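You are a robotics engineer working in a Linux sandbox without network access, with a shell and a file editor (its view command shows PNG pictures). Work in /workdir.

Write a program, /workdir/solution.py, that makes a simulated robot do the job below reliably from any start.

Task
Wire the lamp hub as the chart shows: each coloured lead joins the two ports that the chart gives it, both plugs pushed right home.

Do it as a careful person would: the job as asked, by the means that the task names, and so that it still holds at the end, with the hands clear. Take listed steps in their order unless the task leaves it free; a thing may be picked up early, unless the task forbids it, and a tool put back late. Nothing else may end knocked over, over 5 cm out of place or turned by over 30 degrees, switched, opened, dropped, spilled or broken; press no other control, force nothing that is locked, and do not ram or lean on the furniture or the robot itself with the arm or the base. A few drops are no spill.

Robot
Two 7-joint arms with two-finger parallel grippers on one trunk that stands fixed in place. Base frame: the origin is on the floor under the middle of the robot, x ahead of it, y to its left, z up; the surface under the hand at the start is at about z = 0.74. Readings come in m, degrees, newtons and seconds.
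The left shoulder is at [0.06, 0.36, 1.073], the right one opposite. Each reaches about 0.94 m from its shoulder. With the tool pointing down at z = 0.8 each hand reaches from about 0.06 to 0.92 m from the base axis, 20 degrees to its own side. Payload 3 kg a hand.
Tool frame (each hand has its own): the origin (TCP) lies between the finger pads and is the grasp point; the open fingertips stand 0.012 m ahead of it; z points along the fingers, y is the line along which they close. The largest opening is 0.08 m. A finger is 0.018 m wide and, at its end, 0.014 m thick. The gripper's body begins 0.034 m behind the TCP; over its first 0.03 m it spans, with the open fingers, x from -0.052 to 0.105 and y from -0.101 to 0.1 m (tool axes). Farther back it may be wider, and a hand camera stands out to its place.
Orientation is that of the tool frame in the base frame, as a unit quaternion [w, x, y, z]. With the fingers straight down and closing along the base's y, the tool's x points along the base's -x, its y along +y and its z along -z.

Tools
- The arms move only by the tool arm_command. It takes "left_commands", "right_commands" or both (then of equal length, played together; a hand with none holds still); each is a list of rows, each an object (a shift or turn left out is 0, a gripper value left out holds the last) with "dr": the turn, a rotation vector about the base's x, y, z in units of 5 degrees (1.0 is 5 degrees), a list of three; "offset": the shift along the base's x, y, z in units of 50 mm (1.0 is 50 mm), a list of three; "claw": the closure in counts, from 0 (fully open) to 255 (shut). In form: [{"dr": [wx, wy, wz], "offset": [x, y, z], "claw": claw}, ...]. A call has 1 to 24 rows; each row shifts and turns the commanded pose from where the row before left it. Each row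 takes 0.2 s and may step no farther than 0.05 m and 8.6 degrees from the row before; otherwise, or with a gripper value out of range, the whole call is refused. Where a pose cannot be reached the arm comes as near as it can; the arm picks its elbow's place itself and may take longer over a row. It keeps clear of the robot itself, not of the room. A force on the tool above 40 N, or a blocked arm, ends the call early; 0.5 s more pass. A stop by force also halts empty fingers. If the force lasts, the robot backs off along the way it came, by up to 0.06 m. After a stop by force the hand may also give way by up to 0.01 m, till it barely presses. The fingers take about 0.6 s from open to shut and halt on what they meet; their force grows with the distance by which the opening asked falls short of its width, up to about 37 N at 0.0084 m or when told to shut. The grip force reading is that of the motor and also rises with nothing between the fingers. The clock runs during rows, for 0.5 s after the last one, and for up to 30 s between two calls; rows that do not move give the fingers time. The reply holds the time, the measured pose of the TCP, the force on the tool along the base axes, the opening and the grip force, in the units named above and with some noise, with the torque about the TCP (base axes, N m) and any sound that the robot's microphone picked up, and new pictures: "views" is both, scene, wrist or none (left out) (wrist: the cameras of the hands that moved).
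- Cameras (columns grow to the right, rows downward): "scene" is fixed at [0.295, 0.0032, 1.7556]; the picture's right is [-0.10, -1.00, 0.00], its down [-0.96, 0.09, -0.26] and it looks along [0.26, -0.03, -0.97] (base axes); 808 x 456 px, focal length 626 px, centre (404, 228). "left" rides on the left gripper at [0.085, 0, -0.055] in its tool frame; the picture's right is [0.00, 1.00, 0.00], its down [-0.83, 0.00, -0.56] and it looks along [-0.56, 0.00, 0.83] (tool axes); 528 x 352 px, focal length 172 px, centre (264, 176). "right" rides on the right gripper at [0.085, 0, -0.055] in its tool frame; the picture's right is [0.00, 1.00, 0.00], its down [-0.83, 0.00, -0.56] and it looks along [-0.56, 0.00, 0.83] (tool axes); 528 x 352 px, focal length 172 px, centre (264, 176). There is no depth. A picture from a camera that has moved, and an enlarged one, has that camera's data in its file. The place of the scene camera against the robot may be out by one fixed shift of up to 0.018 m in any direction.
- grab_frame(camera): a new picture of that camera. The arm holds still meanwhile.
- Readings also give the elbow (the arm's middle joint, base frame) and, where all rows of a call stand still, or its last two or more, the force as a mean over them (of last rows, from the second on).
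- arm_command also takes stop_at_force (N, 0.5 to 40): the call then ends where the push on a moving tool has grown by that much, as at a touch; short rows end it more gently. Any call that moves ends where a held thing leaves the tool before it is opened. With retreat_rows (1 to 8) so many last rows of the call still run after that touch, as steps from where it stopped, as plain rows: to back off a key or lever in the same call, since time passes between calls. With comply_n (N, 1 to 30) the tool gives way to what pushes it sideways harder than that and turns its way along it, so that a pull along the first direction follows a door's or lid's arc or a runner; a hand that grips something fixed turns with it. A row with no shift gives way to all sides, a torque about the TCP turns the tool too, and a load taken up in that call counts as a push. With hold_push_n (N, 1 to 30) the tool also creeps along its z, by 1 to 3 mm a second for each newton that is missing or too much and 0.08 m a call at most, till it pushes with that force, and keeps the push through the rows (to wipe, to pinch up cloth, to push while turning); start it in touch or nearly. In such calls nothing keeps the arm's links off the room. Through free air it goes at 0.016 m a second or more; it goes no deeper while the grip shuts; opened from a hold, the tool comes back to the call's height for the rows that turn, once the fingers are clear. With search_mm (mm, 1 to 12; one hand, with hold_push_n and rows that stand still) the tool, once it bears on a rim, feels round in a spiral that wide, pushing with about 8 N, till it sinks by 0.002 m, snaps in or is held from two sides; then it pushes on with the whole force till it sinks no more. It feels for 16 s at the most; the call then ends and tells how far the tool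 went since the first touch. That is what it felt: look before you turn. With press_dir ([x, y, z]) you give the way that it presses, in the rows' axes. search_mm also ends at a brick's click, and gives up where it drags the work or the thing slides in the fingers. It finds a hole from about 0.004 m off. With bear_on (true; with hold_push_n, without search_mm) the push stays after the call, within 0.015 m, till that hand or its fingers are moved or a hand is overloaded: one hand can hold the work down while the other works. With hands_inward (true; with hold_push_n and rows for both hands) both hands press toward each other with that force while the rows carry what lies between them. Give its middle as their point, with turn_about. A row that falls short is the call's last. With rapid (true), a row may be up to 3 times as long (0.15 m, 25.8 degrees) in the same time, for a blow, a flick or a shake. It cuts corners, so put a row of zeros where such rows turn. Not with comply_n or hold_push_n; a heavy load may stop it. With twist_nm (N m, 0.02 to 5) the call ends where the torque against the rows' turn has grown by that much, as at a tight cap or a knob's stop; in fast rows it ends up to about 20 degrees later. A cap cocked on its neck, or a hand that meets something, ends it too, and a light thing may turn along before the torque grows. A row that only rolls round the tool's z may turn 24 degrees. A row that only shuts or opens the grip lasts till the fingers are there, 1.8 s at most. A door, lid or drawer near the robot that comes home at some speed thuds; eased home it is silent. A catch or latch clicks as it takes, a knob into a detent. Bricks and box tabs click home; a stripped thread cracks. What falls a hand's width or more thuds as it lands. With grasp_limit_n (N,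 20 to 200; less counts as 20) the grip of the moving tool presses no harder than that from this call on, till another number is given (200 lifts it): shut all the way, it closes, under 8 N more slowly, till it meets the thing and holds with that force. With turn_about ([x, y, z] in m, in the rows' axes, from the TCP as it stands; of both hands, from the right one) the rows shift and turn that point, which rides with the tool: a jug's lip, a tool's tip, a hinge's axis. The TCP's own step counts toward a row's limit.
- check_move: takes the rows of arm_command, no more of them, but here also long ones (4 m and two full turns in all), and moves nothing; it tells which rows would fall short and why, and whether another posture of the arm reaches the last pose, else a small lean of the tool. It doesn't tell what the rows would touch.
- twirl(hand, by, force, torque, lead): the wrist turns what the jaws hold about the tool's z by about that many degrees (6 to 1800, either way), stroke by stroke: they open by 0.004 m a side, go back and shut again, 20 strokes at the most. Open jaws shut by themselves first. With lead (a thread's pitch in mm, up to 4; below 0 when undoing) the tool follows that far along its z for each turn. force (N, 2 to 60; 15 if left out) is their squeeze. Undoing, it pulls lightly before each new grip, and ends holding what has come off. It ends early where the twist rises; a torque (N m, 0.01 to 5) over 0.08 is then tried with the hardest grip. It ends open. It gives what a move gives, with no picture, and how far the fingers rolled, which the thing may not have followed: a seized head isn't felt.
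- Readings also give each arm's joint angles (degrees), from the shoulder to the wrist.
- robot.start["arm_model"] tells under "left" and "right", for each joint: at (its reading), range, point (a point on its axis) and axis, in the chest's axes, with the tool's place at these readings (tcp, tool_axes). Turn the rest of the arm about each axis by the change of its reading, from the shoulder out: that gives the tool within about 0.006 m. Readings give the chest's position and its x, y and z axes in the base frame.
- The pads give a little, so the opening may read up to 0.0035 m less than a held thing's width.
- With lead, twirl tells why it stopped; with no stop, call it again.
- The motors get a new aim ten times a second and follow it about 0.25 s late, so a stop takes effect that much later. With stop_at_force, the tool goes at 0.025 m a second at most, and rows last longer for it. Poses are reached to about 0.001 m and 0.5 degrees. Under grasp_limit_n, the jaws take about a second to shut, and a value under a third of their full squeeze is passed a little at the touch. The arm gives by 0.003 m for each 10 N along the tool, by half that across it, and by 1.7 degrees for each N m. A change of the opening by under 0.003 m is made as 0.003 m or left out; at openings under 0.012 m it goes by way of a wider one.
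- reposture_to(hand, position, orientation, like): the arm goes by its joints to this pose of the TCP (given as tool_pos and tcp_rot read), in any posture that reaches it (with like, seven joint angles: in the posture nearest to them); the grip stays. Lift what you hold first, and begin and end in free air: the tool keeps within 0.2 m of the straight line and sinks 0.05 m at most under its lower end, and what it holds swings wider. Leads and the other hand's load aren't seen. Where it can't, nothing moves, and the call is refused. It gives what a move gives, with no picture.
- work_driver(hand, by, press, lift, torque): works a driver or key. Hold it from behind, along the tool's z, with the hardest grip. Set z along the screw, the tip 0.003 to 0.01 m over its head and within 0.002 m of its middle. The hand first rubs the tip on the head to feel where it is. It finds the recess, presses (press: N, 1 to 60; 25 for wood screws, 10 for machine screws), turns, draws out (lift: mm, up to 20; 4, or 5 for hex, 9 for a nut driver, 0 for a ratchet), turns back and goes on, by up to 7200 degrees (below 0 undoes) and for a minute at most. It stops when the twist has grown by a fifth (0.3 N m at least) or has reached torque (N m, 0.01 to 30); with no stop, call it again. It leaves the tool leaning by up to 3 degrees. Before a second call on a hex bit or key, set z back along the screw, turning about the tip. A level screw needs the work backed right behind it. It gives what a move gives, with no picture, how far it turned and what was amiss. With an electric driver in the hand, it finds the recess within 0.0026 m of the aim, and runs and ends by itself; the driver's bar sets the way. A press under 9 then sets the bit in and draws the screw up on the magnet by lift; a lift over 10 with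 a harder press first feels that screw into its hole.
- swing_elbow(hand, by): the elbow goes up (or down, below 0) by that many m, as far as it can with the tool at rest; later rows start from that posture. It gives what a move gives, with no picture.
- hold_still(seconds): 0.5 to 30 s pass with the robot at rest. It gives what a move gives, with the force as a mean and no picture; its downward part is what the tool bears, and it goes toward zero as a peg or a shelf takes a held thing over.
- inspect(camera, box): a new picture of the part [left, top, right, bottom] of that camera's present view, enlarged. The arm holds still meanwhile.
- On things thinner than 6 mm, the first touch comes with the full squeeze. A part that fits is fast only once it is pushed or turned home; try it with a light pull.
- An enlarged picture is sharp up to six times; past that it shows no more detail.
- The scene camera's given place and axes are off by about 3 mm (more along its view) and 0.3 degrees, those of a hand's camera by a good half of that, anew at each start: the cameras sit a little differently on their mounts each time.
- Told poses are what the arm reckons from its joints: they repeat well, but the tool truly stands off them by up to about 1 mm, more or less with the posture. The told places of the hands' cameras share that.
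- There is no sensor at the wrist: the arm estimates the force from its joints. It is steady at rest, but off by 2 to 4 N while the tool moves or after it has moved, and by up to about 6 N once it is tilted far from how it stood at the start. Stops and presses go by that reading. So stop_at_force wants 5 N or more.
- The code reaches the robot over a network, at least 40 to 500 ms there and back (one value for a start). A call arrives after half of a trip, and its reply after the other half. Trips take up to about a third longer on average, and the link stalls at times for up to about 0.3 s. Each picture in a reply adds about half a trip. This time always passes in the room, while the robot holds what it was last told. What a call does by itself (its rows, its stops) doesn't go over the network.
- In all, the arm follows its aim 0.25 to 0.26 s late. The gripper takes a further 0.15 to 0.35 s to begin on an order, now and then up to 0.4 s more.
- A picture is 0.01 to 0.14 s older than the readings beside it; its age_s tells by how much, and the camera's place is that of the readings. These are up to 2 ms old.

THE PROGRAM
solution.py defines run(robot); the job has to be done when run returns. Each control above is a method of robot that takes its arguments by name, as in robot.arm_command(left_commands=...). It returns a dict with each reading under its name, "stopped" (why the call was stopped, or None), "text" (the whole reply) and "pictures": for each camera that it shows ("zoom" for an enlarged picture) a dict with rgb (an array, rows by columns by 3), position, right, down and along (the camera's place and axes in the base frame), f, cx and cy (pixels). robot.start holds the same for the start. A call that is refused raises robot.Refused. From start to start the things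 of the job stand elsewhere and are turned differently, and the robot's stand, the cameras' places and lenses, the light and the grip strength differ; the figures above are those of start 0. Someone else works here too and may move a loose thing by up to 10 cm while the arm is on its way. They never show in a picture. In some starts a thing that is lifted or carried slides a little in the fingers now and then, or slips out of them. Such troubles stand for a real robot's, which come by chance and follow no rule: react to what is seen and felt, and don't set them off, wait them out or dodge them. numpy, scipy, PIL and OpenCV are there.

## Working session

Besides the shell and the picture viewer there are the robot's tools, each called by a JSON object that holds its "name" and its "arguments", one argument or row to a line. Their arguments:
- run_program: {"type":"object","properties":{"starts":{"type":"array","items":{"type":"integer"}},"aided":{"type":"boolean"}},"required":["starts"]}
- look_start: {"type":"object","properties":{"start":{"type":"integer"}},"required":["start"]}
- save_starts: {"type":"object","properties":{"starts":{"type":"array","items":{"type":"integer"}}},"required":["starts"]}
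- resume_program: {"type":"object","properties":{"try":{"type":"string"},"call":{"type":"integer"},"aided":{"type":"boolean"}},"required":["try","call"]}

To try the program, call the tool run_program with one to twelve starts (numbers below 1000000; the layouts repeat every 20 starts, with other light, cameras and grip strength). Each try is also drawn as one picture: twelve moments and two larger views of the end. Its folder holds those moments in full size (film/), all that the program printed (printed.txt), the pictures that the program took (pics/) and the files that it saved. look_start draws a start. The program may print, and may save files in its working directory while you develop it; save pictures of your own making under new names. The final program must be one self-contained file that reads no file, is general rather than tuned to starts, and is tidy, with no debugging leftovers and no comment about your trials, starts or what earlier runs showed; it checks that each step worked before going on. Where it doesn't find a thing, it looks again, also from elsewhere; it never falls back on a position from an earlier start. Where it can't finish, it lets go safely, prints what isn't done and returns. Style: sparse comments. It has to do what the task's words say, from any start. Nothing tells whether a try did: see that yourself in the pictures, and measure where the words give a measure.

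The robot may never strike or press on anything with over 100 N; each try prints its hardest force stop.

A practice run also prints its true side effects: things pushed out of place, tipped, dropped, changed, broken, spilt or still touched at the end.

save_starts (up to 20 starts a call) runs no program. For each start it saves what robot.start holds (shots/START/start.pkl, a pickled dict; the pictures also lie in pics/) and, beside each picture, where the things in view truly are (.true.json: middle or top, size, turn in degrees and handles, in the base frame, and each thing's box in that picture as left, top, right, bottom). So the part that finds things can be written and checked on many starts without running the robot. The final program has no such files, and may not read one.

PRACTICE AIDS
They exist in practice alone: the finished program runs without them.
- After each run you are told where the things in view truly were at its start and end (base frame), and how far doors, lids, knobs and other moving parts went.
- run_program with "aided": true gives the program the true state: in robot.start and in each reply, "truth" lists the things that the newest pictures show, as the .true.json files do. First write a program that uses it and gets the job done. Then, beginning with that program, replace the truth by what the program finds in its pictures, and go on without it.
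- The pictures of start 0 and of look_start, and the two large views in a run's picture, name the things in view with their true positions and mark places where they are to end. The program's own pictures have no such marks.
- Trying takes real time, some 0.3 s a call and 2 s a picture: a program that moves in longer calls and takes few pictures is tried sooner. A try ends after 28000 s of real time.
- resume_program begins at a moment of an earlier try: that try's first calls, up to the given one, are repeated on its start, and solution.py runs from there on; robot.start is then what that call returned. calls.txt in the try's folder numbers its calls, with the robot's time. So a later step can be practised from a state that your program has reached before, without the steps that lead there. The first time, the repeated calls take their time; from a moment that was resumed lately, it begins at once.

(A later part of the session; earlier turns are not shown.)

```bash
cd /workdir && ls -la . src dev && wc -l src/* solution.py && cat dev/build.sh && cat dev/dbg.py
```

```text
.:
total 116
drwxr-xr-x 11 agent agent  4096 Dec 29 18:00 .
drwxr-xr-x 22 root  root   4096 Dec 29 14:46 ..
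drwxr-xr-x  2 agent agent  4096 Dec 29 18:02 __pycache__
drwxr-xr-x  2 agent agent  4096 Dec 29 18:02 dev
drwxr-xr-x  3 agent agent  4096 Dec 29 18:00 old
drwxr-xr-x  2 agent agent  4096 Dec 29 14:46 pics
drwxr-xr-x 17 agent agent  4096 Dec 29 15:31 runs
drwxr-xr-x 22 agent agent  4096 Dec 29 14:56 shots
-rw-r--r--  1 agent agent 65166 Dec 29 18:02 solution.py
drwxr-xr-x  2 agent agent  4096 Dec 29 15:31 src
drwxr-xr-x  3 agent agent  4096 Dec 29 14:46 start0
drwxr-xr-x  2 agent agent  4096 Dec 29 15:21 v

dev:
total 104
drwxr-xr-x  2 agent agent 4096 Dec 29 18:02 .
drwxr-xr-x 11 agent agent 4096 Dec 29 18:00 ..
-rw-r--r--  1 agent agent 2899 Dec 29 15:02 base.py
-rwxr-xr-x  1 agent agent  196 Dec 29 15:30 build.sh
-rw-r--r--  1 agent agent 1795 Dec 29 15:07 col.py
-rw-r--r--  1 agent agent 1713 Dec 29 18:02 dbg.py
-rw-r--r--  1 agent agent  997 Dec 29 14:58 e1.py
-rw-r--r--  1 agent agent 1781 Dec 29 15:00 e2.py
-rw-r--r--  1 agent agent 3578 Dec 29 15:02 e3.py
-rw-r--r--  1 agent agent 1759 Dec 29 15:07 e4.py
-rw-r--r--  1 agent agent 2128 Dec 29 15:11 e5.py
-rw-r--r--  1 agent agent  804 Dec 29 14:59 geo.py
-rw-r--r--  1 agent agent 1069 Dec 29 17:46 lab.py
-rw-r--r--  1 agent agent  333 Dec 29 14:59 mont.py
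-rw-r--r--  1 agent agent  977 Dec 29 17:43 pic.py
-rw-r--r--  1 agent agent  368 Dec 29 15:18 show.py
-rw-r--r--  1 agent agent 1768 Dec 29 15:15 t1.py
-rw-r--r--  1 agent agent 1278 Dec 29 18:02 t10.py
-rw-r--r--  1 agent agent 1498 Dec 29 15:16 t2.py
-rw-r--r--  1 agent agent  604 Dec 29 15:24 t3.py
-rw-r--r--  1 agent agent 1488 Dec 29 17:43 t4.py
-rw-r--r--  1 agent agent  428 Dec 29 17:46 t5.py
-rw-r--r--  1 agent agent 1059 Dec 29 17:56 t6.py
-rw-r--r--  1 agent agent 1764 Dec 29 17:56 t7.py
-rw-r--r--  1 agent agent 1751 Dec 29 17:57 t8.py
-rw-r--r--  1 agent agent 1748 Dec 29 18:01 t9.py

src:
total 80
drwxr-xr-x  2 agent agent  4096 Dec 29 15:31 .
drwxr-xr-x 11 agent agent  4096 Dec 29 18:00 ..
-rw-r--r--  1 agent agent 20758 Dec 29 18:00 1_vision.py
-rw-r--r--  1 agent agent  7263 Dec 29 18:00 2_arms.py
-rw-r--r--  1 agent agent  8666 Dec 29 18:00 3_plan.py
-rw-r--r--  1 agent agent 26766 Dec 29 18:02 4_job.py
   418 src/1_vision.py
   175 src/2_arms.py
   151 src/3_plan.py
   506 src/4_job.py
  1307 solution.py
  2557 total
#!/bin/bash
cd /workdir
if [ "$1" = dbg ]; then cat src/*.py dev/dbg.py $2 > solution.py; else cat src/*.py | grep -v '#D$' > solution.py; fi
python -m py_compile solution.py && wc -l solution.py


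import pickle, traceback
np.set_printoptions(precision=4, suppress=True, linewidth=200)
LOG = open('log.txt', 'w')
STATE = {'n': 0, 't': 0.0}
TIME_CAP = 520


class TimeUp(Exception):
    pass


def log(*a):
    print('[%d %.0f]' % (STATE['n'], STATE['t']), *[str(x).replace('np.float64', '').replace('array', '') for x in a], file=LOG, flush=True)


def keep(tag, **data):
    pickle.dump(data, open('k%04d_%s.pkl' % (STATE['n'], tag), 'wb'))


def log_plugs(job, views):
    keep('state', ports=[a.ports for a in job.arms], hub=job.hub.ports, floor=job.floor, filled=job.filled, grey=[a.grey for a in job.arms],
         arms=[(a.floor, a.seen_floor, a.seen_middle) for a in job.arms], takes=job.takes, snapped=job.snapped)


def log_move(arm, options):
    extra = [l[:200] for l in arm.reply['text'].split('\n') if l and not l.startswith(('left_', 'right_', 'time', 'chest', 'left joints', 'right joints', 'stops so far')) and 'joints allow' not in l]
    log('   >', arm.side, options or '', 'at', arm.position, 'F', arm.force, 'w', arm.width, 'STOP' if arm.reply['stopped'] else '', extra or '')


class Spy:
    def __init__(self, robot):
        self._r, self.start, self.Refused = robot, robot.start, robot.Refused

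    def __getattr__(self, name):
        def call(**kw):
            if STATE['t'] > TIME_CAP:
                raise TimeUp()
            reply = getattr(self._r, name)(**kw)
            STATE['n'] += 1
            STATE['t'] = reply.get('time', STATE['t'])
            return reply
        return call


_run = run


def run(robot):
    try:
        _run(robot)
    except TimeUp:
        log('TIME UP')
    except Exception:
        log('CRASH', traceback.format_exc())
        raise
```

```bash
cd /workdir && cat src/4_job.py
```

```text
class Job:
    def __init__(self, robot):
        self.robot = robot
        self.arms = [Arm(robot, side) for side in ('left', 'right')]
        self.floor = 0.75
        self.hub, self.takes = None, None
        self.filled, self.snapped, self.home = set(), set(), set()
        self.room = None
        self.setbacks = Counter()
        self.failed_grasps, self.false_plugs = [], []

    def travel(self, arm, position, turn=hand_turn(), opening=None):
        """Move the empty hand through free air, rising first if it is low."""
        clear = self.floor + 0.095
        if arm.aim[2] < clear - 0.005:
            arm.go(np.r_[arm.aim[:2], clear])
        arm.reach(position, turn=turn, opening=opening)

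    def park(self, arm):
        spot = np.array([0.42, 0.55 * arm.sign, self.floor + 0.25])
        if np.linalg.norm(arm.aim - spot) > 0.01:
            self.travel(arm, spot)

    def other(self, arm):
        return self.arms[arm is self.arms[0]]

    def take_turn(self, arm):
        self.park(self.other(arm))

    def view(self, arm, points, plugs_hidden=False):
        """A labelled picture of the board around these points."""
        hub, view = self.hub, arm.look(points)
        arm.hide_fingers(view)
        view.hide(hub.points(hub.places[[0, -1]] + [0.04, -0.04], [0.009, -0.06], self.floor + np.array([0, BOX_HEIGHT])))
        for port in self.filled if plugs_hidden else ():
            view.hide(hub.ports[port] + grid([-BARREL - RELIEF, 0], [-0.009, 0.009], [-0.008, 0.008]))
        return view.classify(arm.grey, view.depth(points.mean(0)))

    # Getting to know the board

    def find_board(self):
        """Guess the row of ports from the row of plugs that lies before it."""
        for x in (0.45, 0.56, 0.38):
            plugs = []
            for arm in self.arms:
                self.travel(arm, np.array([x, 0.2 * arm.sign, self.floor + 0.27]), opening=0.0)
            for arm in self.arms:
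                view = arm.look(arm.position * [1, 1, 0] + grid([-0.1, 0.28], [-0.3, 0.3], [self.floor]))
                grey = mat_grey(view, self.floor)
                if grey is None:
                    break
                arm.grey = grey
                view.classify(grey, 0.36)
                plugs += [pose for colour in HUES for score, pose in spot_plugs(view, colour, self.floor + RADIUS)
                          if score > 0.85 and abs(wrap(pose[3])) < 25]
            else:
                plugs = np.array(plugs).reshape(-1, 5)
                log('board plugs', len(plugs))  #D
                if len(plugs) >= 8:
                    x = np.median(plugs[:, 0])
                    y = plugs[np.abs(plugs[:, 0] - x) < 0.03, 1]
                    return Hub(np.array([[x + 0.06, y.max(), 0.0], [x + 0.06, y.min(), 0.0]]))
        raise Setback('the leads were not found')

    def scan_ports(self, arm, rough, shift):
        self.take_turn(arm)
        views = []
        for k, u in enumerate(arm.sign * (np.linspace(0.3, -0.02, 5) + shift)):
            d, z = (0.06, 0.15) if k % 2 else (0.0, 0.13)
            self.travel(arm, arm.within_reach(rough.point(u, d, self.floor + z)))
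            views.append(arm.look(rough.points([u - 0.14, u + 0.14], [-0.02, 0.07], [self.floor + 0.03])))
            arm.hide_fingers(views[-1])
        return find_holes(views, self.floor)

    def find_ports(self):
        """Each arm keeps the ports as its own camera sees them, so that the camera's error cancels."""
        rough = self.find_board()
        seen = [np.zeros((0, 3)) for _ in self.arms]
        for shift in (0.0, 0.04, -0.04):
            seen = [merged(holes, self.scan_ports(arm, rough, shift)) for arm, holes in zip(self.arms, seen)]
            ports = merged(*seen)
            gaps = [np.linalg.norm(ports[:, None] - holes, axis=-1) for holes in seen]
            known = [gap.min(1, initial=1.0) < 0.012 for gap in gaps]
            log('holes', [len(h) for h in seen], len(ports))  #D
            if len(ports) == 2 * len(COLOURS) and (known[0] & known[1]).any():
                break
        else:
            raise Setback('the ports were not all found')
        left, right = [holes[gap.argmin(1)] for holes, gap in zip(seen, gaps)]
        apart = (left - right)[known[0] & known[1]].mean(0)
        self.arms[0].ports = np.where(known[0][:, None], left, right + apart)
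        self.arms[1].ports = np.where(known[1][:, None], right, left - apart)
        self.hub = Hub((self.arms[0].ports + self.arms[1].ports) / 2)
        log('hub', self.hub.origin, self.hub.yaw, 'apart', apart, self.hub.places)  #D

    def find_wiring(self):
        hub = self.hub
        for (d, height, pitch), arm in itertools.product(((0.05, 0.25, 42), (0.09, 0.3, 35), (0.04, 0.2, 50)),
                                                         self.arms[::-1]):
            self.take_turn(arm)
            self.travel(arm, hub.point(0.0, d, self.floor + height), hand_turn(hub.yaw, pitch))
            view = arm.look(arm.to_base(grid([0.085, -0.07], [-0.115, 0.115], [0.1])))
            self.takes = read_chart(view.classify(arm.grey, 0.3), hub.places)
            log('chart', self.takes)  #D
            if self.takes:
                return
        raise Setback('the chart could not be read')

    def feel_floor(self, arm):
        """Touch a bare place on the board with shut fingers."""
        self.take_turn(arm)
        spots, costs = self.room.spots()
        for spot in spots[np.argsort(costs + arm.strain(spots) + 3 * np.abs(self.hub.u(spots) - 0.12 * arm.sign))[:3]]:
            self.travel(arm, np.r_[spot[:2], self.floor + 0.095], opening=0.0)
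            arm.go(np.r_[spot[:2], self.floor + TIP + 0.02])
            touched = not arm.go(np.r_[spot[:2], self.floor + TIP - 0.015], step=0.002, stop_at_force=6)
            level = arm.position[2] - TIP
            log('floor', arm.side, spot, touched, level)  #D
            arm.go(arm.aim + 0.03 * UP)
            if touched and level < self.floor + 0.015:
                arm.floor, arm.seen_floor = level, level + 0.004
                return
        raise Setback('the board was not felt')

    def overview(self, attempt=0):
        """Both halves of the board from above, from other places at each attempt."""
        u, d, height = ((0.2, 0.18, 0.25), (0.17, 0.08, 0.22), (0.27, 0.14, 0.2))[attempt % 3]
        for arm in sorted(self.arms, key=lambda arm: arm.sign * self.hub.u(arm.aim)):
            self.travel(arm, self.hub.point(u * arm.sign, d, self.floor + height))
        return [self.view(arm, self.hub.points([u * arm.sign - 0.27, u * arm.sign + 0.27], [0.0, 0.32], [self.floor]), True)
                for arm in self.arms]

    def open_ports(self, colour):
        return [port for port, wanted in enumerate(self.takes) if wanted == colour and port not in self.filled]

    def loose_plugs(self, views, colour):
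        """The likeliest poses of this lead's unplugged ends, from left to right."""
        found = []
        for view in views:
            for score, pose in spot_plugs(view, colour, self.floor + RADIUS):
                beside = abs(self.hub.u(pose[:3])) > self.hub.places[0] + 0.11 or self.hub.d(pose[:3]) < 0.03
                doubt = sum(c == colour and np.linalg.norm(p - pose[:3]) < 0.012 for c, p in self.false_plugs)
                if 0.012 < self.hub.d(pose[:3]) < 0.36:
                    found.append((score - 0.15 * beside - 0.15 * doubt - 0.1 * view.depth(pose[:3]), pose))
        plugs = []
        for score, pose in sorted(found, key=lambda item: -item[0]):
            if score > 0.5 and all(np.linalg.norm(pose[:2] - other[:2]) > 0.016 for other in plugs):
                plugs.append(pose)
        log('loose', colour, [(round(s, 2), round(self.hub.u(p[:3]) * 1e3), round(self.hub.d(p[:3]) * 1e3), round(p[3])) for s, p in sorted(found, key=lambda item: -item[0])[:5]])  #D
        return sorted(plugs[:len(self.open_ports(colour))], key=lambda pose: -pose[1])

    # Handling a plug

    def study(self, arm, colour, rough):
        """Look at a plug from three sides. Returns its pose and the leads around it."""
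        hub, views = self.hub, []
        centre = rough[:3] - 0.028 * heading(rough[3])
        for aside, ahead in ((0.05, 0.015), (-0.05, 0.015), (0.0, 0.07)):
            station = hub.point(hub.u(centre) + aside, max(hub.d(centre) - ahead, -0.04), self.floor + 0.1)
            self.travel(arm, arm.within_reach(station), opening=0.0)
            views.append(self.view(arm, centre + grid([-0.07, 0.07], [-0.07, 0.07], [0.0])))
        plug = triangulate_plug(views, colour, rough, self.floor + RADIUS)
        log('study', colour, 'rough', rough, 'fit', plug)  #D
        if plug is None or hub.d(plug[:3]) < 0.03 and plug[2] > self.floor + 0.025:
            self.false_plugs.append((colour, rough[:3]))
            raise Setback(f'no loose {colour} plug was seen from close by')
        arm.seen_floor = np.clip(plug[2] - RADIUS, arm.floor - 0.004, arm.seen_floor)
        plug[4] *= abs(plug[4]) > 3
        return plug, carve(views, centre, self.floor)

    def pick(self, arm, colour, rough):
        plug, (points, labels) = self.study(arm, colour, rough)
        grasp = choose_grasp(self.hub, arm, plug, points, labels == COLOURS.index(colour), self.failed_grasps)
        self.failed_grasps.append(grasp.position)
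        turn = hand_turn(grasp.yaw, grasp.pitch)
        self.travel(arm, np.r_[grasp.position[:2], self.floor + 0.095], turn)
        arm.reach(grasp.position + 0.05 * UP, stop_at_force=10)

        now = plug
        if grasp.kind != 'cord':
            view = self.view(arm, plug[:3] + grid([-0.045, 0.045], [-0.045, 0.045], [0.0]))
            now, share = fit_plug([view], colour, plug, [0.004, 0.004, 0.0001, 5, 0.1])
            log('last look', (now - plug) * [1e3, 1e3, 1e3, 1, 1], 'share %.2f' % share)  #D
            if share < 0.35 or abs(now[3] - plug[3]) > 6:
                raise Setback(f'the {colour} plug has moved')
        position = grasp.position + (now - plug)[:3] - turn.apply([0.0, arm.seen_middle or 0.0, 0.0])
        aim = position + (arm.aim - arm.position) * [1, 1, 0]

        arm.reach(aim + 0.03 * UP, aim + 0.014 * UP, stop_at_force=9)
        arm.grip(grasp.opening)
        kind = grasp.kind
        if not arm.go(aim, step=0.003, stop_at_force=8):
            short = arm.position[2] - position[2]
            if short > (0.001 if kind == 'cord' else 0.004):
                raise Setback(f'the fingers met something beside the {colour} plug')
            kind = 'barrel' if short > 0.002 else kind
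            arm.go(arm.aim + 0.0004 * UP)
        load = Load(colour, arm.to_tool(now[:3]), arm.rotation.inv().apply(heading(now[3], now[4])), kind)
        arm.grip(0.0)
        log('gripped', arm.width, load, 'z %.4f' % (arm.position[2] - position[2]))  #D
        if arm.width < 0.001:
            raise Setback(f'the fingers shut beside the {colour} plug')
        self.failed_grasps.pop()
        if kind == 'firm' and 0.0085 < arm.width < 0.0112:
            load.middle[1], load.axis = arm.seen_middle or 0.0, unit(load.axis * [1, 0, 1])
        elif kind == 'firm':
            load.kind = 'barrel'
        return load

    def carry(self, arm, load, position, turn):
        """Lift the plug backward, out from under any cord, and bring it over that position."""
        hub, high = self.hub, self.floor + 0.1
        held = arm.width
        back = arm.aim - 0.03 * unit(arm.rotation.apply(load.axis) * [1, 1, 0])
        above = hub.point(hub.u(back), max(hub.d(back), 0.09), high)
        beyond = hub.point(hub.u(position), max(hub.d(position), 0.09), high)
        for stops, spin in (([arm.aim + 0.008 * UP, above], arm.turn), ([beyond], turn), ([position], turn)):
            arrived = arm.go(*stops, turn=spin, stop_at_force=12)
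            if arm.width < 0.5 * held:
                raise Setback(f'the {load.colour} plug slipped out of the fingers')
            if not arrived:
                raise Setback(f'the {load.colour} lead is caught')

    def lay_down(self, arm, load, spot, yaw):
        """Lay the plug on the board tail first, so that its cord lies straight."""
        hand_yaw = angles(load.hand_pose(spot, yaw)[1].apply([-1, 0, 0]))[0]
        yaw += np.clip(hand_yaw, *arm.yaw_range(spot)) - hand_yaw
        position, turn = load.hand_pose(spot, yaw)
        position[2] = arm.floor + TIP + 0.003
        self.carry(arm, load, position + 0.02 * heading(yaw) + 0.04 * UP, turn)
        arm.go(position + 0.008 * UP, position, step=0.003, stop_at_force=7)
        self.let_go(arm)

    def drag_clear(self, arm, load):
        """Draw the plug by its cord, low over the board, to a freer place close by."""
        hub, plug = self.hub, arm.to_base(load.middle)
        back = unit((arm.position - plug) * [1, 1, 0])

        def extra_cost(points):
            way = (points - plug) * [1, 1, 0]
            cramped = hub.d(arm.position + way) < min(hub.d(arm.position), 0.11)
            return (((np.linalg.norm(way, axis=-1) - 0.06) / 0.025) ** 2 + 4 * (1 - unit(way) @ back)
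                    + 100 * cramped + np.minimum(arm.strain(arm.position + way), 50))
        way = (self.room.best(extra_cost) - plug) * [1, 1, 0]
        log('drag', way * 1e3)  #D
        low = np.r_[arm.aim[:2], max(arm.aim[2], arm.floor + TIP + 0.008)]
        arm.go(low, low + way, step=0.01, stop_at_force=10)
        self.let_go(arm)

    def let_go(self, arm):
        arm.grip(max(0.02, arm.width + 0.008))
        arm.go(arm.aim + 0.02 * UP, np.r_[arm.aim[:2], max(self.floor + 0.095, arm.aim[2] + 0.02)], step=0.02)

    def check_load(self, arm, load):
        """See whether the plug has slid in the fingers, and if so, how it sits now."""
        if arm.width < 0.005:
            raise Setback(f'the {load.colour} plug slipped out of the fingers')
        expected = load.pose(arm)
        view = arm.look(expected[:3] + grid([-0.035, 0.035], [-0.02, 0.02], [0.0])).classify(arm.grey, 0.1)

        def beside_pads(points):
            x, y, _ = np.moveaxis(arm.to_tool(points), -1, 0)
            return (x > FINGER_WIDTH / 2 + 0.0005) | (np.abs(y - load.middle[1]) < 0.0035)
        view.shows = beside_pads
        pose, share = fit_plug([view], load.colour, expected, [0.003, 0.002, 0.002, 1, 8])
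        change = pose[:3] - expected[:3]
        slid = abs(change @ unit(np.cross(expected[:3] - view.eye, self.hub.left))) > 0.0012 or abs(pose[4] - expected[4]) > 3
        log('in hand', (pose - expected) * [1e3, 1e3, 1e3, 1, 1], 'share %.2f' % share, 'SLID' * bool(slid), 'w', arm.width)  #D
        keep('held', view=view.picture, expected=expected, position=arm.position, rotation=arm.rotation.as_quat(), grey=arm.grey, colour=load.colour, middle=load.middle)  #D
        if share > 0.8 and slid:
            load.middle, load.axis = arm.to_tool(pose[:3]), arm.rotation.inv().apply(heading(pose[3], pose[4]))
        if share > 0.6:
            arm.seen_middle = load.middle[1] = arm.to_tool(pose[:3])[1]

    # Plugging in

    def hold_hub(self, helper, port):
        """Press down on a box with the free hand, so that the hub does not slide away from the plug."""
        costs = holding_costs(self.hub, helper, port)
        if helper.bearing or np.isinf(costs.min()):
            return
        top = self.hub.point(self.hub.places[costs.argmin()], -0.022, self.floor + BOX_HEIGHT + TIP)
        self.travel(helper, top + 0.035 * UP, hand_turn(self.hub.yaw, 20), opening=0.0)
        helper.bearing = True
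        if helper.go(top + 0.008 * UP, top - 0.012 * UP, step=0.004, stop_at_force=7):
            raise Setback('the hub was not felt')
        helper.send([{}] * 4, hold_push_n=25, press_dir=[0, 0, -1], bear_on=True)
        log('holding at', self.hub.places[costs.argmin()], helper.position, helper.force)  #D

    def release_hub(self):
        for arm in self.arms:
            if arm.bearing:
                arm.bearing = False
                arm.go(arm.aim + 0.05 * UP)
                arm.rest()

    def gap(self, arm, load, port):
        return (arm.ports[port] - arm.to_base(load.middle + BARREL / 2 * load.axis)) @ self.hub.into

    def push_home(self, arm, load, port):
        """Push on in small steps until the plug snaps in or goes no farther."""
        into = self.hub.into
        trace = []  #D
        for _ in range(20):
            if 'snap' in arm.sounds or -arm.force @ into > 31 or self.gap(arm, load, port) < -0.005:
                break
            if not arm.go(arm.aim + 0.0012 * into):
                break
            trace.append('%.1f/%.0f' % (1e3 * self.gap(arm, load, port), -arm.force @ into))  #D
        log('push', arm.side, port, *trace, arm.sounds, 'F', arm.force, 'helper', arm.reply[self.other(arm).side + '_contact_force'], 'w', arm.width)  #D
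        if 'snap' in arm.sounds:
            self.snapped.add(port)
        arm.go(arm.aim + ((arm.position - arm.aim) @ into - 0.0003) * into)
        self.let_go(arm)

    def plug_in(self, arm, load, port):
        into = self.hub.into
        ready = arm.ports[port] - (BARREL / 2 + PIN + 0.01) * into
        position, turn = load.hand_pose(ready, self.hub.yaw)
        self.carry(arm, load, position + 0.025 * UP - 0.01 * into, turn)
        self.hold_hub(self.other(arm), port)
        for attempt in range(3):
            arm.reach(position, turn=turn, stop_at_force=12)
            self.check_load(arm, load)
            position, turn = load.hand_pose(ready, self.hub.yaw)
            arm.reach(position, turn=turn, stop_at_force=12)
            mouth = arm.aim + arm.ports[port] - arm.to_base(load.middle + (BARREL / 2 + PIN) * load.axis)
            arm.sounds = ''
            arm.go(mouth - 0.005 * into, mouth + (PIN - 0.003) * into, step=0.003, stop_at_force=8)
            log('entered gap %.1f force' % (1e3 * self.gap(arm, load, port)), arm.force, arm.sounds)  #D
            if attempt and self.gap(arm, load, port) > PIN - 0.004:
                arm.send([{}] * 6, hold_push_n=10, search_mm=4, press_dir=into.tolist())
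                arm.rest()
                log('searched gap %.1f force' % (1e3 * self.gap(arm, load, port)), arm.force, arm.sounds)  #D
            if self.gap(arm, load, port) < PIN - 0.004:
                return self.push_home(arm, load, port)
            arm.go(arm.aim - 0.008 * into)
        raise Setback(f'the {load.colour} plug did not find its port')

    def seat_gap(self, arm, port):
        """How far the plug in this port stands proud, or None if no plug of the right colour is in it."""
        hub, colour = self.hub, self.takes[port]
        self.travel(arm, arm.within_reach(hub.point(hub.places[port], -0.035, self.floor + 0.1)))
        view = arm.look(arm.ports[port] + grid([-0.06, 0.02], [-0.03, 0.03], [0.0])).classify(arm.grey, 0.13)
        view.shows = lambda points: colour != 'white' or hub.d(points) > 0.012
        poses = np.array([np.r_[arm.ports[port] - (BARREL / 2 + gap) * hub.into + aside * hub.left, hub.yaw, 0.0]
                          for gap in np.arange(-0.007, PIN, 0.0005) for aside in (-0.001, 0.0, 0.001)])
        scores = agreement([view], colour, poses, 0.001) + agreement([view], colour, poses, 0.0005)
        pose, share = fit_plug([view], colour, poses[scores.argmax()], [0.003, 0.001, 0.0002, 2, 1])
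        gap = (arm.ports[port] - pose[:3]) @ hub.into - BARREL / 2
        log('seated', arm.side, port, colour, 'gap %.2f' % (1e3 * gap), 'aside %.2f' % (1e3 * (pose[:3] - arm.ports[port]) @ hub.left), 'score %.2f share %.2f' % (scores.max(), share), 'snapped' * (port in self.snapped))  #D
        return gap if scores.max() > 0.5 and share > 0.4 else None

    def push_again(self, arm, port, gap):
        """Take a fresh grip on a plug that stands proud and push it home."""
        hub, turn = self.hub, hand_turn(self.hub.yaw)
        middle = arm.ports[port] - (BARREL / 2 + gap) * hub.into
        position = middle - 0.003 * hub.into + (TIP - 0.006 + arm.floor - arm.seen_floor) * UP
        position -= turn.apply([0.0, arm.seen_middle or 0.0, 0.0])
        self.hold_hub(self.other(arm), port)
        self.travel(arm, position + 0.05 * UP, turn, opening=0.02)
        arm.reach(position + (arm.aim - arm.position) * [1, 1, 0], step=0.01, stop_at_force=9)
        load = Load(self.takes[port], arm.to_tool(middle), turn.inv().apply(hub.into), 'firm')
        arm.grip(0.0)
        arm.sounds = ''
        self.push_home(arm, load, port)

    def check_port(self, arm, port):
        """See whether the plug is in its port, and push it again until it has snapped home."""
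        for attempt in range(3):
            gap = self.seat_gap(arm, port)
            if gap is None and port not in self.snapped:
                return self.filled.discard(port)
            self.filled.add(port)
            if port in self.snapped or attempt == 2:
                break
            self.push_again(arm, port, gap)
        if port in self.snapped and gap is not None and gap < -0.0015:
            self.follow_hub(-gap * self.hub.into)

    def follow_hub(self, shift):
        log('hub shifted', shift)  #D
        self.hub = Hub(self.hub.ports + shift)
        for arm in self.arms:
            arm.ports = arm.ports + shift

    def recover(self):
        """Put down whatever a hand holds and lift it clear."""
        self.release_hub()
        for arm in self.arms:
            if 0.001 < arm.width < 0.016 and arm.reply[arm.side + '_finger_force'] > 5 and self.room:
                arm.go(arm.aim - max(0.09 - self.hub.d(arm.aim), 0) * self.hub.into, stop_at_force=10)
                spot = self.room.best(lambda points: excess(np.linalg.norm((points - arm.aim)[..., :2], axis=-1), 0.04))
                arm.go(np.r_[spot[:2], max(arm.aim[2], self.floor + 0.06)], turn=hand_turn(self.hub.yaw), stop_at_force=10)
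                arm.go(np.r_[arm.aim[:2], arm.floor + TIP + 0.004], step=0.01, stop_at_force=7)
                self.let_go(arm)
            elif arm.aim[2] < self.floor + 0.09:
                self.let_go(arm)

    # The job

    def advance(self, colour):
        """Make one move toward wiring this lead."""
        hub, ports = self.hub, [port for port, wanted in enumerate(self.takes) if wanted == colour]
        views = self.overview(self.setbacks[colour])
        log_plugs(self, views)  #D
        plugs = self.loose_plugs(views, colour)
        if len(plugs) < len(self.open_ports(colour)):
            raise Setback(f'a {colour} plug was not found')
        loose = [port not in self.filled for port in ports]
        poses = [plugs.pop(0) if free else hub.ports[port] for port, free in zip(ports, loose)]
        self.room = Room(hub, views, self.floor, COLOURS.index(colour))
        moves = rank_moves(hub, self.arms, [pose[:3] for pose in poses], ports, loose, self.room)
        if not moves:
            raise Setback(f'the {colour} lead is out of reach')
        cost, end, arm, target = min(moves, key=lambda m: m[0] + 0.7 * self.setbacks[colour, m[1], m[2].side])
        log('MOVE', colour, 'end', end, arm.side, 'port %d' % ports[end] if target is None else (round(hub.u(target) * 1e3), round(hub.d(target) * 1e3)), 'cost %.1f' % cost)  #D

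        self.setbacks[colour, end, arm.side] += 1
        self.take_turn(arm)
        load = self.pick(arm, colour, poses[end])
        if load.kind == 'cord':
            self.drag_clear(arm, load)
        elif target is None and load.kind == 'firm':
            self.plug_in(arm, load, ports[end])
            self.check_port(arm, ports[end])
            self.release_hub()
            if ports[end] not in self.filled:
                raise Setback(f'the {colour} plug did not stay in its port')
        else:
            if target is None:
                target = self.room.best(lambda points: excess(np.linalg.norm(points - arm.aim, axis=-1), 0.06)
                                        + np.minimum(arm.strain(points), 50))
            apart = hub.u(target) - hub.u(poses[1 - end][:3])
            self.lay_down(arm, load, target, hub.yaw + np.clip(110 * (apart - np.clip(apart, -0.05, 0.05)), -30, 30))
        self.setbacks[colour, end, arm.side] -= 1

    def wire(self, colour):
        for _ in range(14):
            if not self.open_ports(colour):
                return
            try:
                self.advance(colour)
            except Setback as setback:
                log('SETBACK', setback)  #D
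                self.setbacks[colour] += 1
                self.recover()

    def check_all(self):
        """Look at every port. A plug is home if it stands no prouder than its neighbours that snapped in."""
        owners = [self.arms[int(place < 0)] for place in self.hub.places]
        gaps = {}
        for port, arm in enumerate(owners):
            self.take_turn(arm)
            gap = self.seat_gap(arm, port)
            if gap is not None:
                gaps[port] = gap
        self.filled = set(gaps)
        self.snapped &= self.filled
        level = {port: np.median([gaps[other] for other in sorted(self.snapped, key=lambda k: abs(k - port))[:5]] or [0])
                 for port in gaps}
        self.home = {port for port in gaps if gaps[port] < level[port] + 0.002}
        log('home', sorted(self.home), 'proud', sorted(self.filled - self.home))  #D
        for port in sorted(self.filled - self.home):
            self.snapped.discard(port)
            try:
                self.take_turn(owners[port])
                self.check_port(owners[port], port)
            except Setback as setback:
                log('SETBACK', setback)  #D
            self.recover()

    def work(self):
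        self.find_ports()
        self.find_wiring()
        views = self.overview()
        self.room = Room(self.hub, views, self.floor)
        for arm in self.arms:
            self.feel_floor(arm)
        self.floor = np.mean([arm.floor for arm in self.arms])
        order = wiring_order(self.hub, self.takes, {colour: self.loose_plugs(views, colour) for colour in COLOURS})
        log('order', order)  #D
        for _ in range(4):
            for colour in order:
                self.wire(colour)
            self.check_all()
            if len(self.home) == len(self.takes):
                break


def run(robot):
    robot = Spy(robot)  #D
    job = Job(robot)
    try:
        job.work()
    except (Setback, robot.Refused) as trouble:
        print(trouble)
        log('TROUBLE', trouble)  #D
        job.recover()
    for arm in job.arms:
        job.park(arm)
    undone = {colour for port, colour in enumerate(job.takes or COLOURS) if port not in job.home}
    print('Not wired: ' + ', '.join(sorted(undone)) if undone else 'All leads are wired as the chart shows.')
    log('END', undone)  #D
```

{"name": "run_program", "arguments": {
  "starts": [100,101,102,103]
}}

```text
start 100: the program ran to its end; ended at 521 s after 278 calls; force stops 0; side effects: none; picture: runs/009_start100/film.png
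truly, at the start (base frame, m): yellow lead middle [0.444, -0.178, 0.752]; yellow jack plug middle [0.57, -0.152, 0.755], turned -89.0 degrees; yellow jack plug middle [0.571, -0.2, 0.755], turned -89.0 degrees; blue lead middle [0.438, 0.262, 0.752]; blue jack plug middle [0.563, 0.288, 0.755], turned -89.0 degrees; blue jack plug middle [0.564, 0.24, 0.755], turned -89.0 degrees; purple lead middle [0.448, -0.398, 0.752]; purple jack plug middle [0.574, -0.372, 0.755], turned -89.0 degrees; purple jack plug middle [0.574, -0.42, 0.755], turned -89.0 degrees; green lead middle [0.441, 0.042, 0.752]; green jack plug middle [0.567, 0.068, 0.755], turned -89.0 degrees; green jack plug middle [0.568, 0.02, 0.755], turned -89.0 degrees; orange lead middle [0.439, 0.152, 0.752]; orange jack plug middle [0.565, 0.178, 0.755], turned -89.0 degrees; orange jack plug middle [0.566, 0.13, 0.755], turned -89.0 degrees; white lead middle [0.446, -0.288, 0.752]
truly, at the end (base frame, m): yellow lead middle [0.488, 0.045, 0.762]; yellow jack plug middle [0.614, 0.085, 0.786], turned -89.0 degrees; yellow jack plug middle [0.465, 0.157, 0.756], turned 18.0 degrees; blue lead middle [0.438, 0.262, 0.752]; blue jack plug middle [0.564, 0.288, 0.755], turned -89.0 degrees; blue jack plug middle [0.564, 0.24, 0.755], turned -89.0 degrees; purple lead middle [0.448, -0.398, 0.752]; purple jack plug middle [0.574, -0.372, 0.755], turned -89.0 degrees; purple jack plug middle [0.575, -0.42, 0.755], turned -89.0 degrees; green lead middle [0.441, 0.043, 0.752]; green jack plug middle [0.567, 0.068, 0.755], turned -89.0 degrees; green jack plug middle [0.568, 0.02, 0.755], turned -90.0 degrees; orange lead middle [0.439, 0.152, 0.752]; orange jack plug middle [0.565, 0.178, 0.755],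 turned -89.0 degrees; orange jack plug middle [0.566, 0.13, 0.755], turned -89.0 degrees; white lead middle [0.446, -0.288, 0.752]

start 101: the program ran to its end; ended at 521 s after 305 calls; force stops 0; side effects: hub red a is still touched; picture: runs/009_start101/film.png
truly, at the start (base frame, m): yellow lead middle [0.49, -0.093, 0.752]; yellow jack plug middle [0.616, -0.07, 0.755], turned -90.0 degrees; yellow jack plug middle [0.616, -0.118, 0.755], turned -90.0 degrees; blue lead middle [0.493, 0.347, 0.752]; blue jack plug middle [0.619, 0.37, 0.755], turned -90.0 degrees; blue jack plug middle [0.619, 0.322, 0.755], turned -90.0 degrees; purple lead middle [0.488, -0.313, 0.752]; purple jack plug middle [0.615, -0.29, 0.755], turned -90.0 degrees; purple jack plug middle [0.614, -0.338, 0.755], turned -90.0 degrees; green lead middle [0.492, 0.127, 0.752]; green jack plug middle [0.618, 0.15, 0.755], turned -90.0 degrees; green jack plug middle [0.617, 0.102, 0.755], turned -90.0 degrees; orange lead middle [0.492, 0.237, 0.752]; orange jack plug middle [0.618, 0.26, 0.755], turned -90.0 degrees; orange jack plug middle [0.618, 0.212, 0.755], turned -90.0 degrees; white lead middle [0.489, -0.203, 0.752]
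truly, at the end (base frame, m): yellow lead middle [0.543, 0.224, 0.768]; yellow jack plug middle [0.668, 0.276, 0.786], turned -90.0 degrees; yellow jack plug middle [0.667, 0.166, 0.786], turned -91.0 degrees; blue lead middle [0.493, 0.347, 0.752]; blue jack plug middle [0.62, 0.37, 0.755], turned -90.0 degrees; blue jack plug middle [0.62, 0.322, 0.755], turned -90.0 degrees; purple lead middle [0.489, -0.313, 0.752]; purple jack plug middle [0.616, -0.29, 0.755], turned -91.0 degrees; purple jack plug middle [0.615, -0.338, 0.755], turned -90.0 degrees; green lead middle [0.507, 0.152, 0.752]; green jack plug middle [0.635, 0.144, 0.755], turned -103.0 degrees; green jack plug middle [0.622, 0.101, 0.755], turned -95.0 degrees; orange lead middle [0.493, 0.239, 0.752]; orange jack plug middle [0.619, 0.26, 0.755], turned -90.0 degrees; orange jack plug middle [0.619, 0.212, 0.755], turned -91.0 degrees; white lead middle [0.557, -0.161, 0.766]

start 102: the program ran to its end; ended at 520 s after 332 calls; force stops 2, the hardest at 40 N; side effects: hub rail is still touched; picture: runs/009_start102/film.png
truly, at the start (base frame, m): yellow lead middle [0.393, -0.038, 0.752]; yellow jack plug middle [0.519, -0.013, 0.755], turned -90.0 degrees; yellow jack plug middle [0.519, -0.061, 0.755], turned -90.0 degrees; blue lead middle [0.39, 0.402, 0.752]; blue jack plug middle [0.517, 0.427, 0.755], turned -90.0 degrees; blue jack plug middle [0.517, 0.379, 0.755], turned -90.0 degrees; purple lead middle [0.394, -0.258, 0.752]; purple jack plug middle [0.52, -0.233, 0.755], turned -90.0 degrees; purple jack plug middle [0.52, -0.281, 0.755], turned -90.0 degrees; green lead middle [0.392, 0.182, 0.752]; green jack plug middle [0.518, 0.207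, 0.755], turned -90.0 degrees; green jack plug middle [0.518, 0.159, 0.755], turned -90.0 degrees; orange lead middle [0.391, 0.292, 0.752]; orange jack plug middle [0.517, 0.317, 0.755], turned -90.0 degrees; orange jack plug middle [0.517, 0.269, 0.755], turned -90.0 degrees; white lead middle [0.394, -0.148, 0.752]
truly, at the end (base frame, m): yellow lead middle [0.394, 0.203, 0.762]; yellow jack plug middle [0.451, 0.237, 0.755], turned -95.0 degrees; yellow jack plug middle [0.562, 0.223, 0.785], turned -89.0 degrees; blue lead middle [0.391, 0.402, 0.752]; blue jack plug middle [0.517, 0.427, 0.755], turned -90.0 degrees; blue jack plug middle [0.517, 0.379, 0.755], turned -90.0 degrees; purple lead middle [0.394, -0.258, 0.752]; green lead middle [0.393, 0.183, 0.752]; green jack plug middle [0.519, 0.207, 0.755], turned -89.0 degrees; green jack plug middle [0.519, 0.159, 0.755], turned -90.0 degrees; orange lead middle [0.391, 0.292, 0.752]; orange jack plug middle [0.517, 0.317, 0.755], turned -90.0 degrees; orange jack plug middle [0.518, 0.269, 0.755], turned -90.0 degrees; white lead middle [0.394, -0.148, 0.752]; white jack plug middle [0.52, -0.123, 0.755], turned -90.0 degrees; white jack plug middle [0.52, -0.171, 0.755], turned -90.0 degrees

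start 103: the program ran to its end; ended at 522 s after 335 calls; force stops 4, the hardest at 51 N; side effects: hub red b is still touched; picture: runs/009_start103/film.png
truly, at the start (base frame, m): yellow lead middle [0.391, -0.192, 0.752]; yellow jack plug middle [0.517, -0.167, 0.755], turned -89.0 degrees; yellow jack plug middle [0.517, -0.215, 0.755], turned -90.0 degrees; blue lead middle [0.387, 0.248, 0.752]; blue jack plug middle [0.513, 0.273, 0.755], turned -89.0 degrees; blue jack plug middle [0.514, 0.225, 0.755], turned -90.0 degrees; purple lead middle [0.393, -0.412, 0.752]; purple jack plug middle [0.519, -0.387, 0.755], turned -89.0 degrees; purple jack plug middle [0.519, -0.435, 0.755], turned -90.0 degrees; green lead middle [0.389, 0.028, 0.752]; green jack plug middle [0.515, 0.053, 0.755], turned -89.0 degrees; green jack plug middle [0.516, 0.005, 0.755], turned -90.0 degrees; orange lead middle [0.388, 0.138, 0.752]; orange jack plug middle [0.514, 0.163, 0.755], turned -89.0 degrees; orange jack plug middle [0.515, 0.115, 0.755], turned -90.0 degrees; white lead middle [0.392, -0.302, 0.752]
truly, at the end (base frame, m): yellow lead middle [0.45, 0.125, 0.777]; yellow jack plug middle [0.563, 0.179, 0.786], turned 91.0 degrees; yellow jack plug middle [0.564, 0.069, 0.786], turned -90.0 degrees; blue lead middle [0.388, 0.248, 0.752]; blue jack plug middle [0.514, 0.273, 0.755], turned -90.0 degrees; blue jack plug middle [0.514, 0.225, 0.755], turned -89.0 degrees; purple lead middle [0.393, -0.412, 0.752]; purple jack plug middle [0.519, -0.387, 0.755], turned -90.0 degrees; purple jack plug middle [0.52, -0.435, 0.755], turned -89.0 degrees; green lead middle [0.39, 0.028, 0.752]; green jack plug middle [0.516, 0.053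, 0.755], turned -90.0 degrees; green jack plug middle [0.516, 0.005, 0.755], turned -89.0 degrees; orange lead middle [0.389, 0.139, 0.752]; orange jack plug middle [0.515, 0.163, 0.755], turned -90.0 degrees; orange jack plug middle [0.516, 0.115, 0.755], turned -90.0 degrees; white lead middle [0.459, -0.26, 0.766]
```

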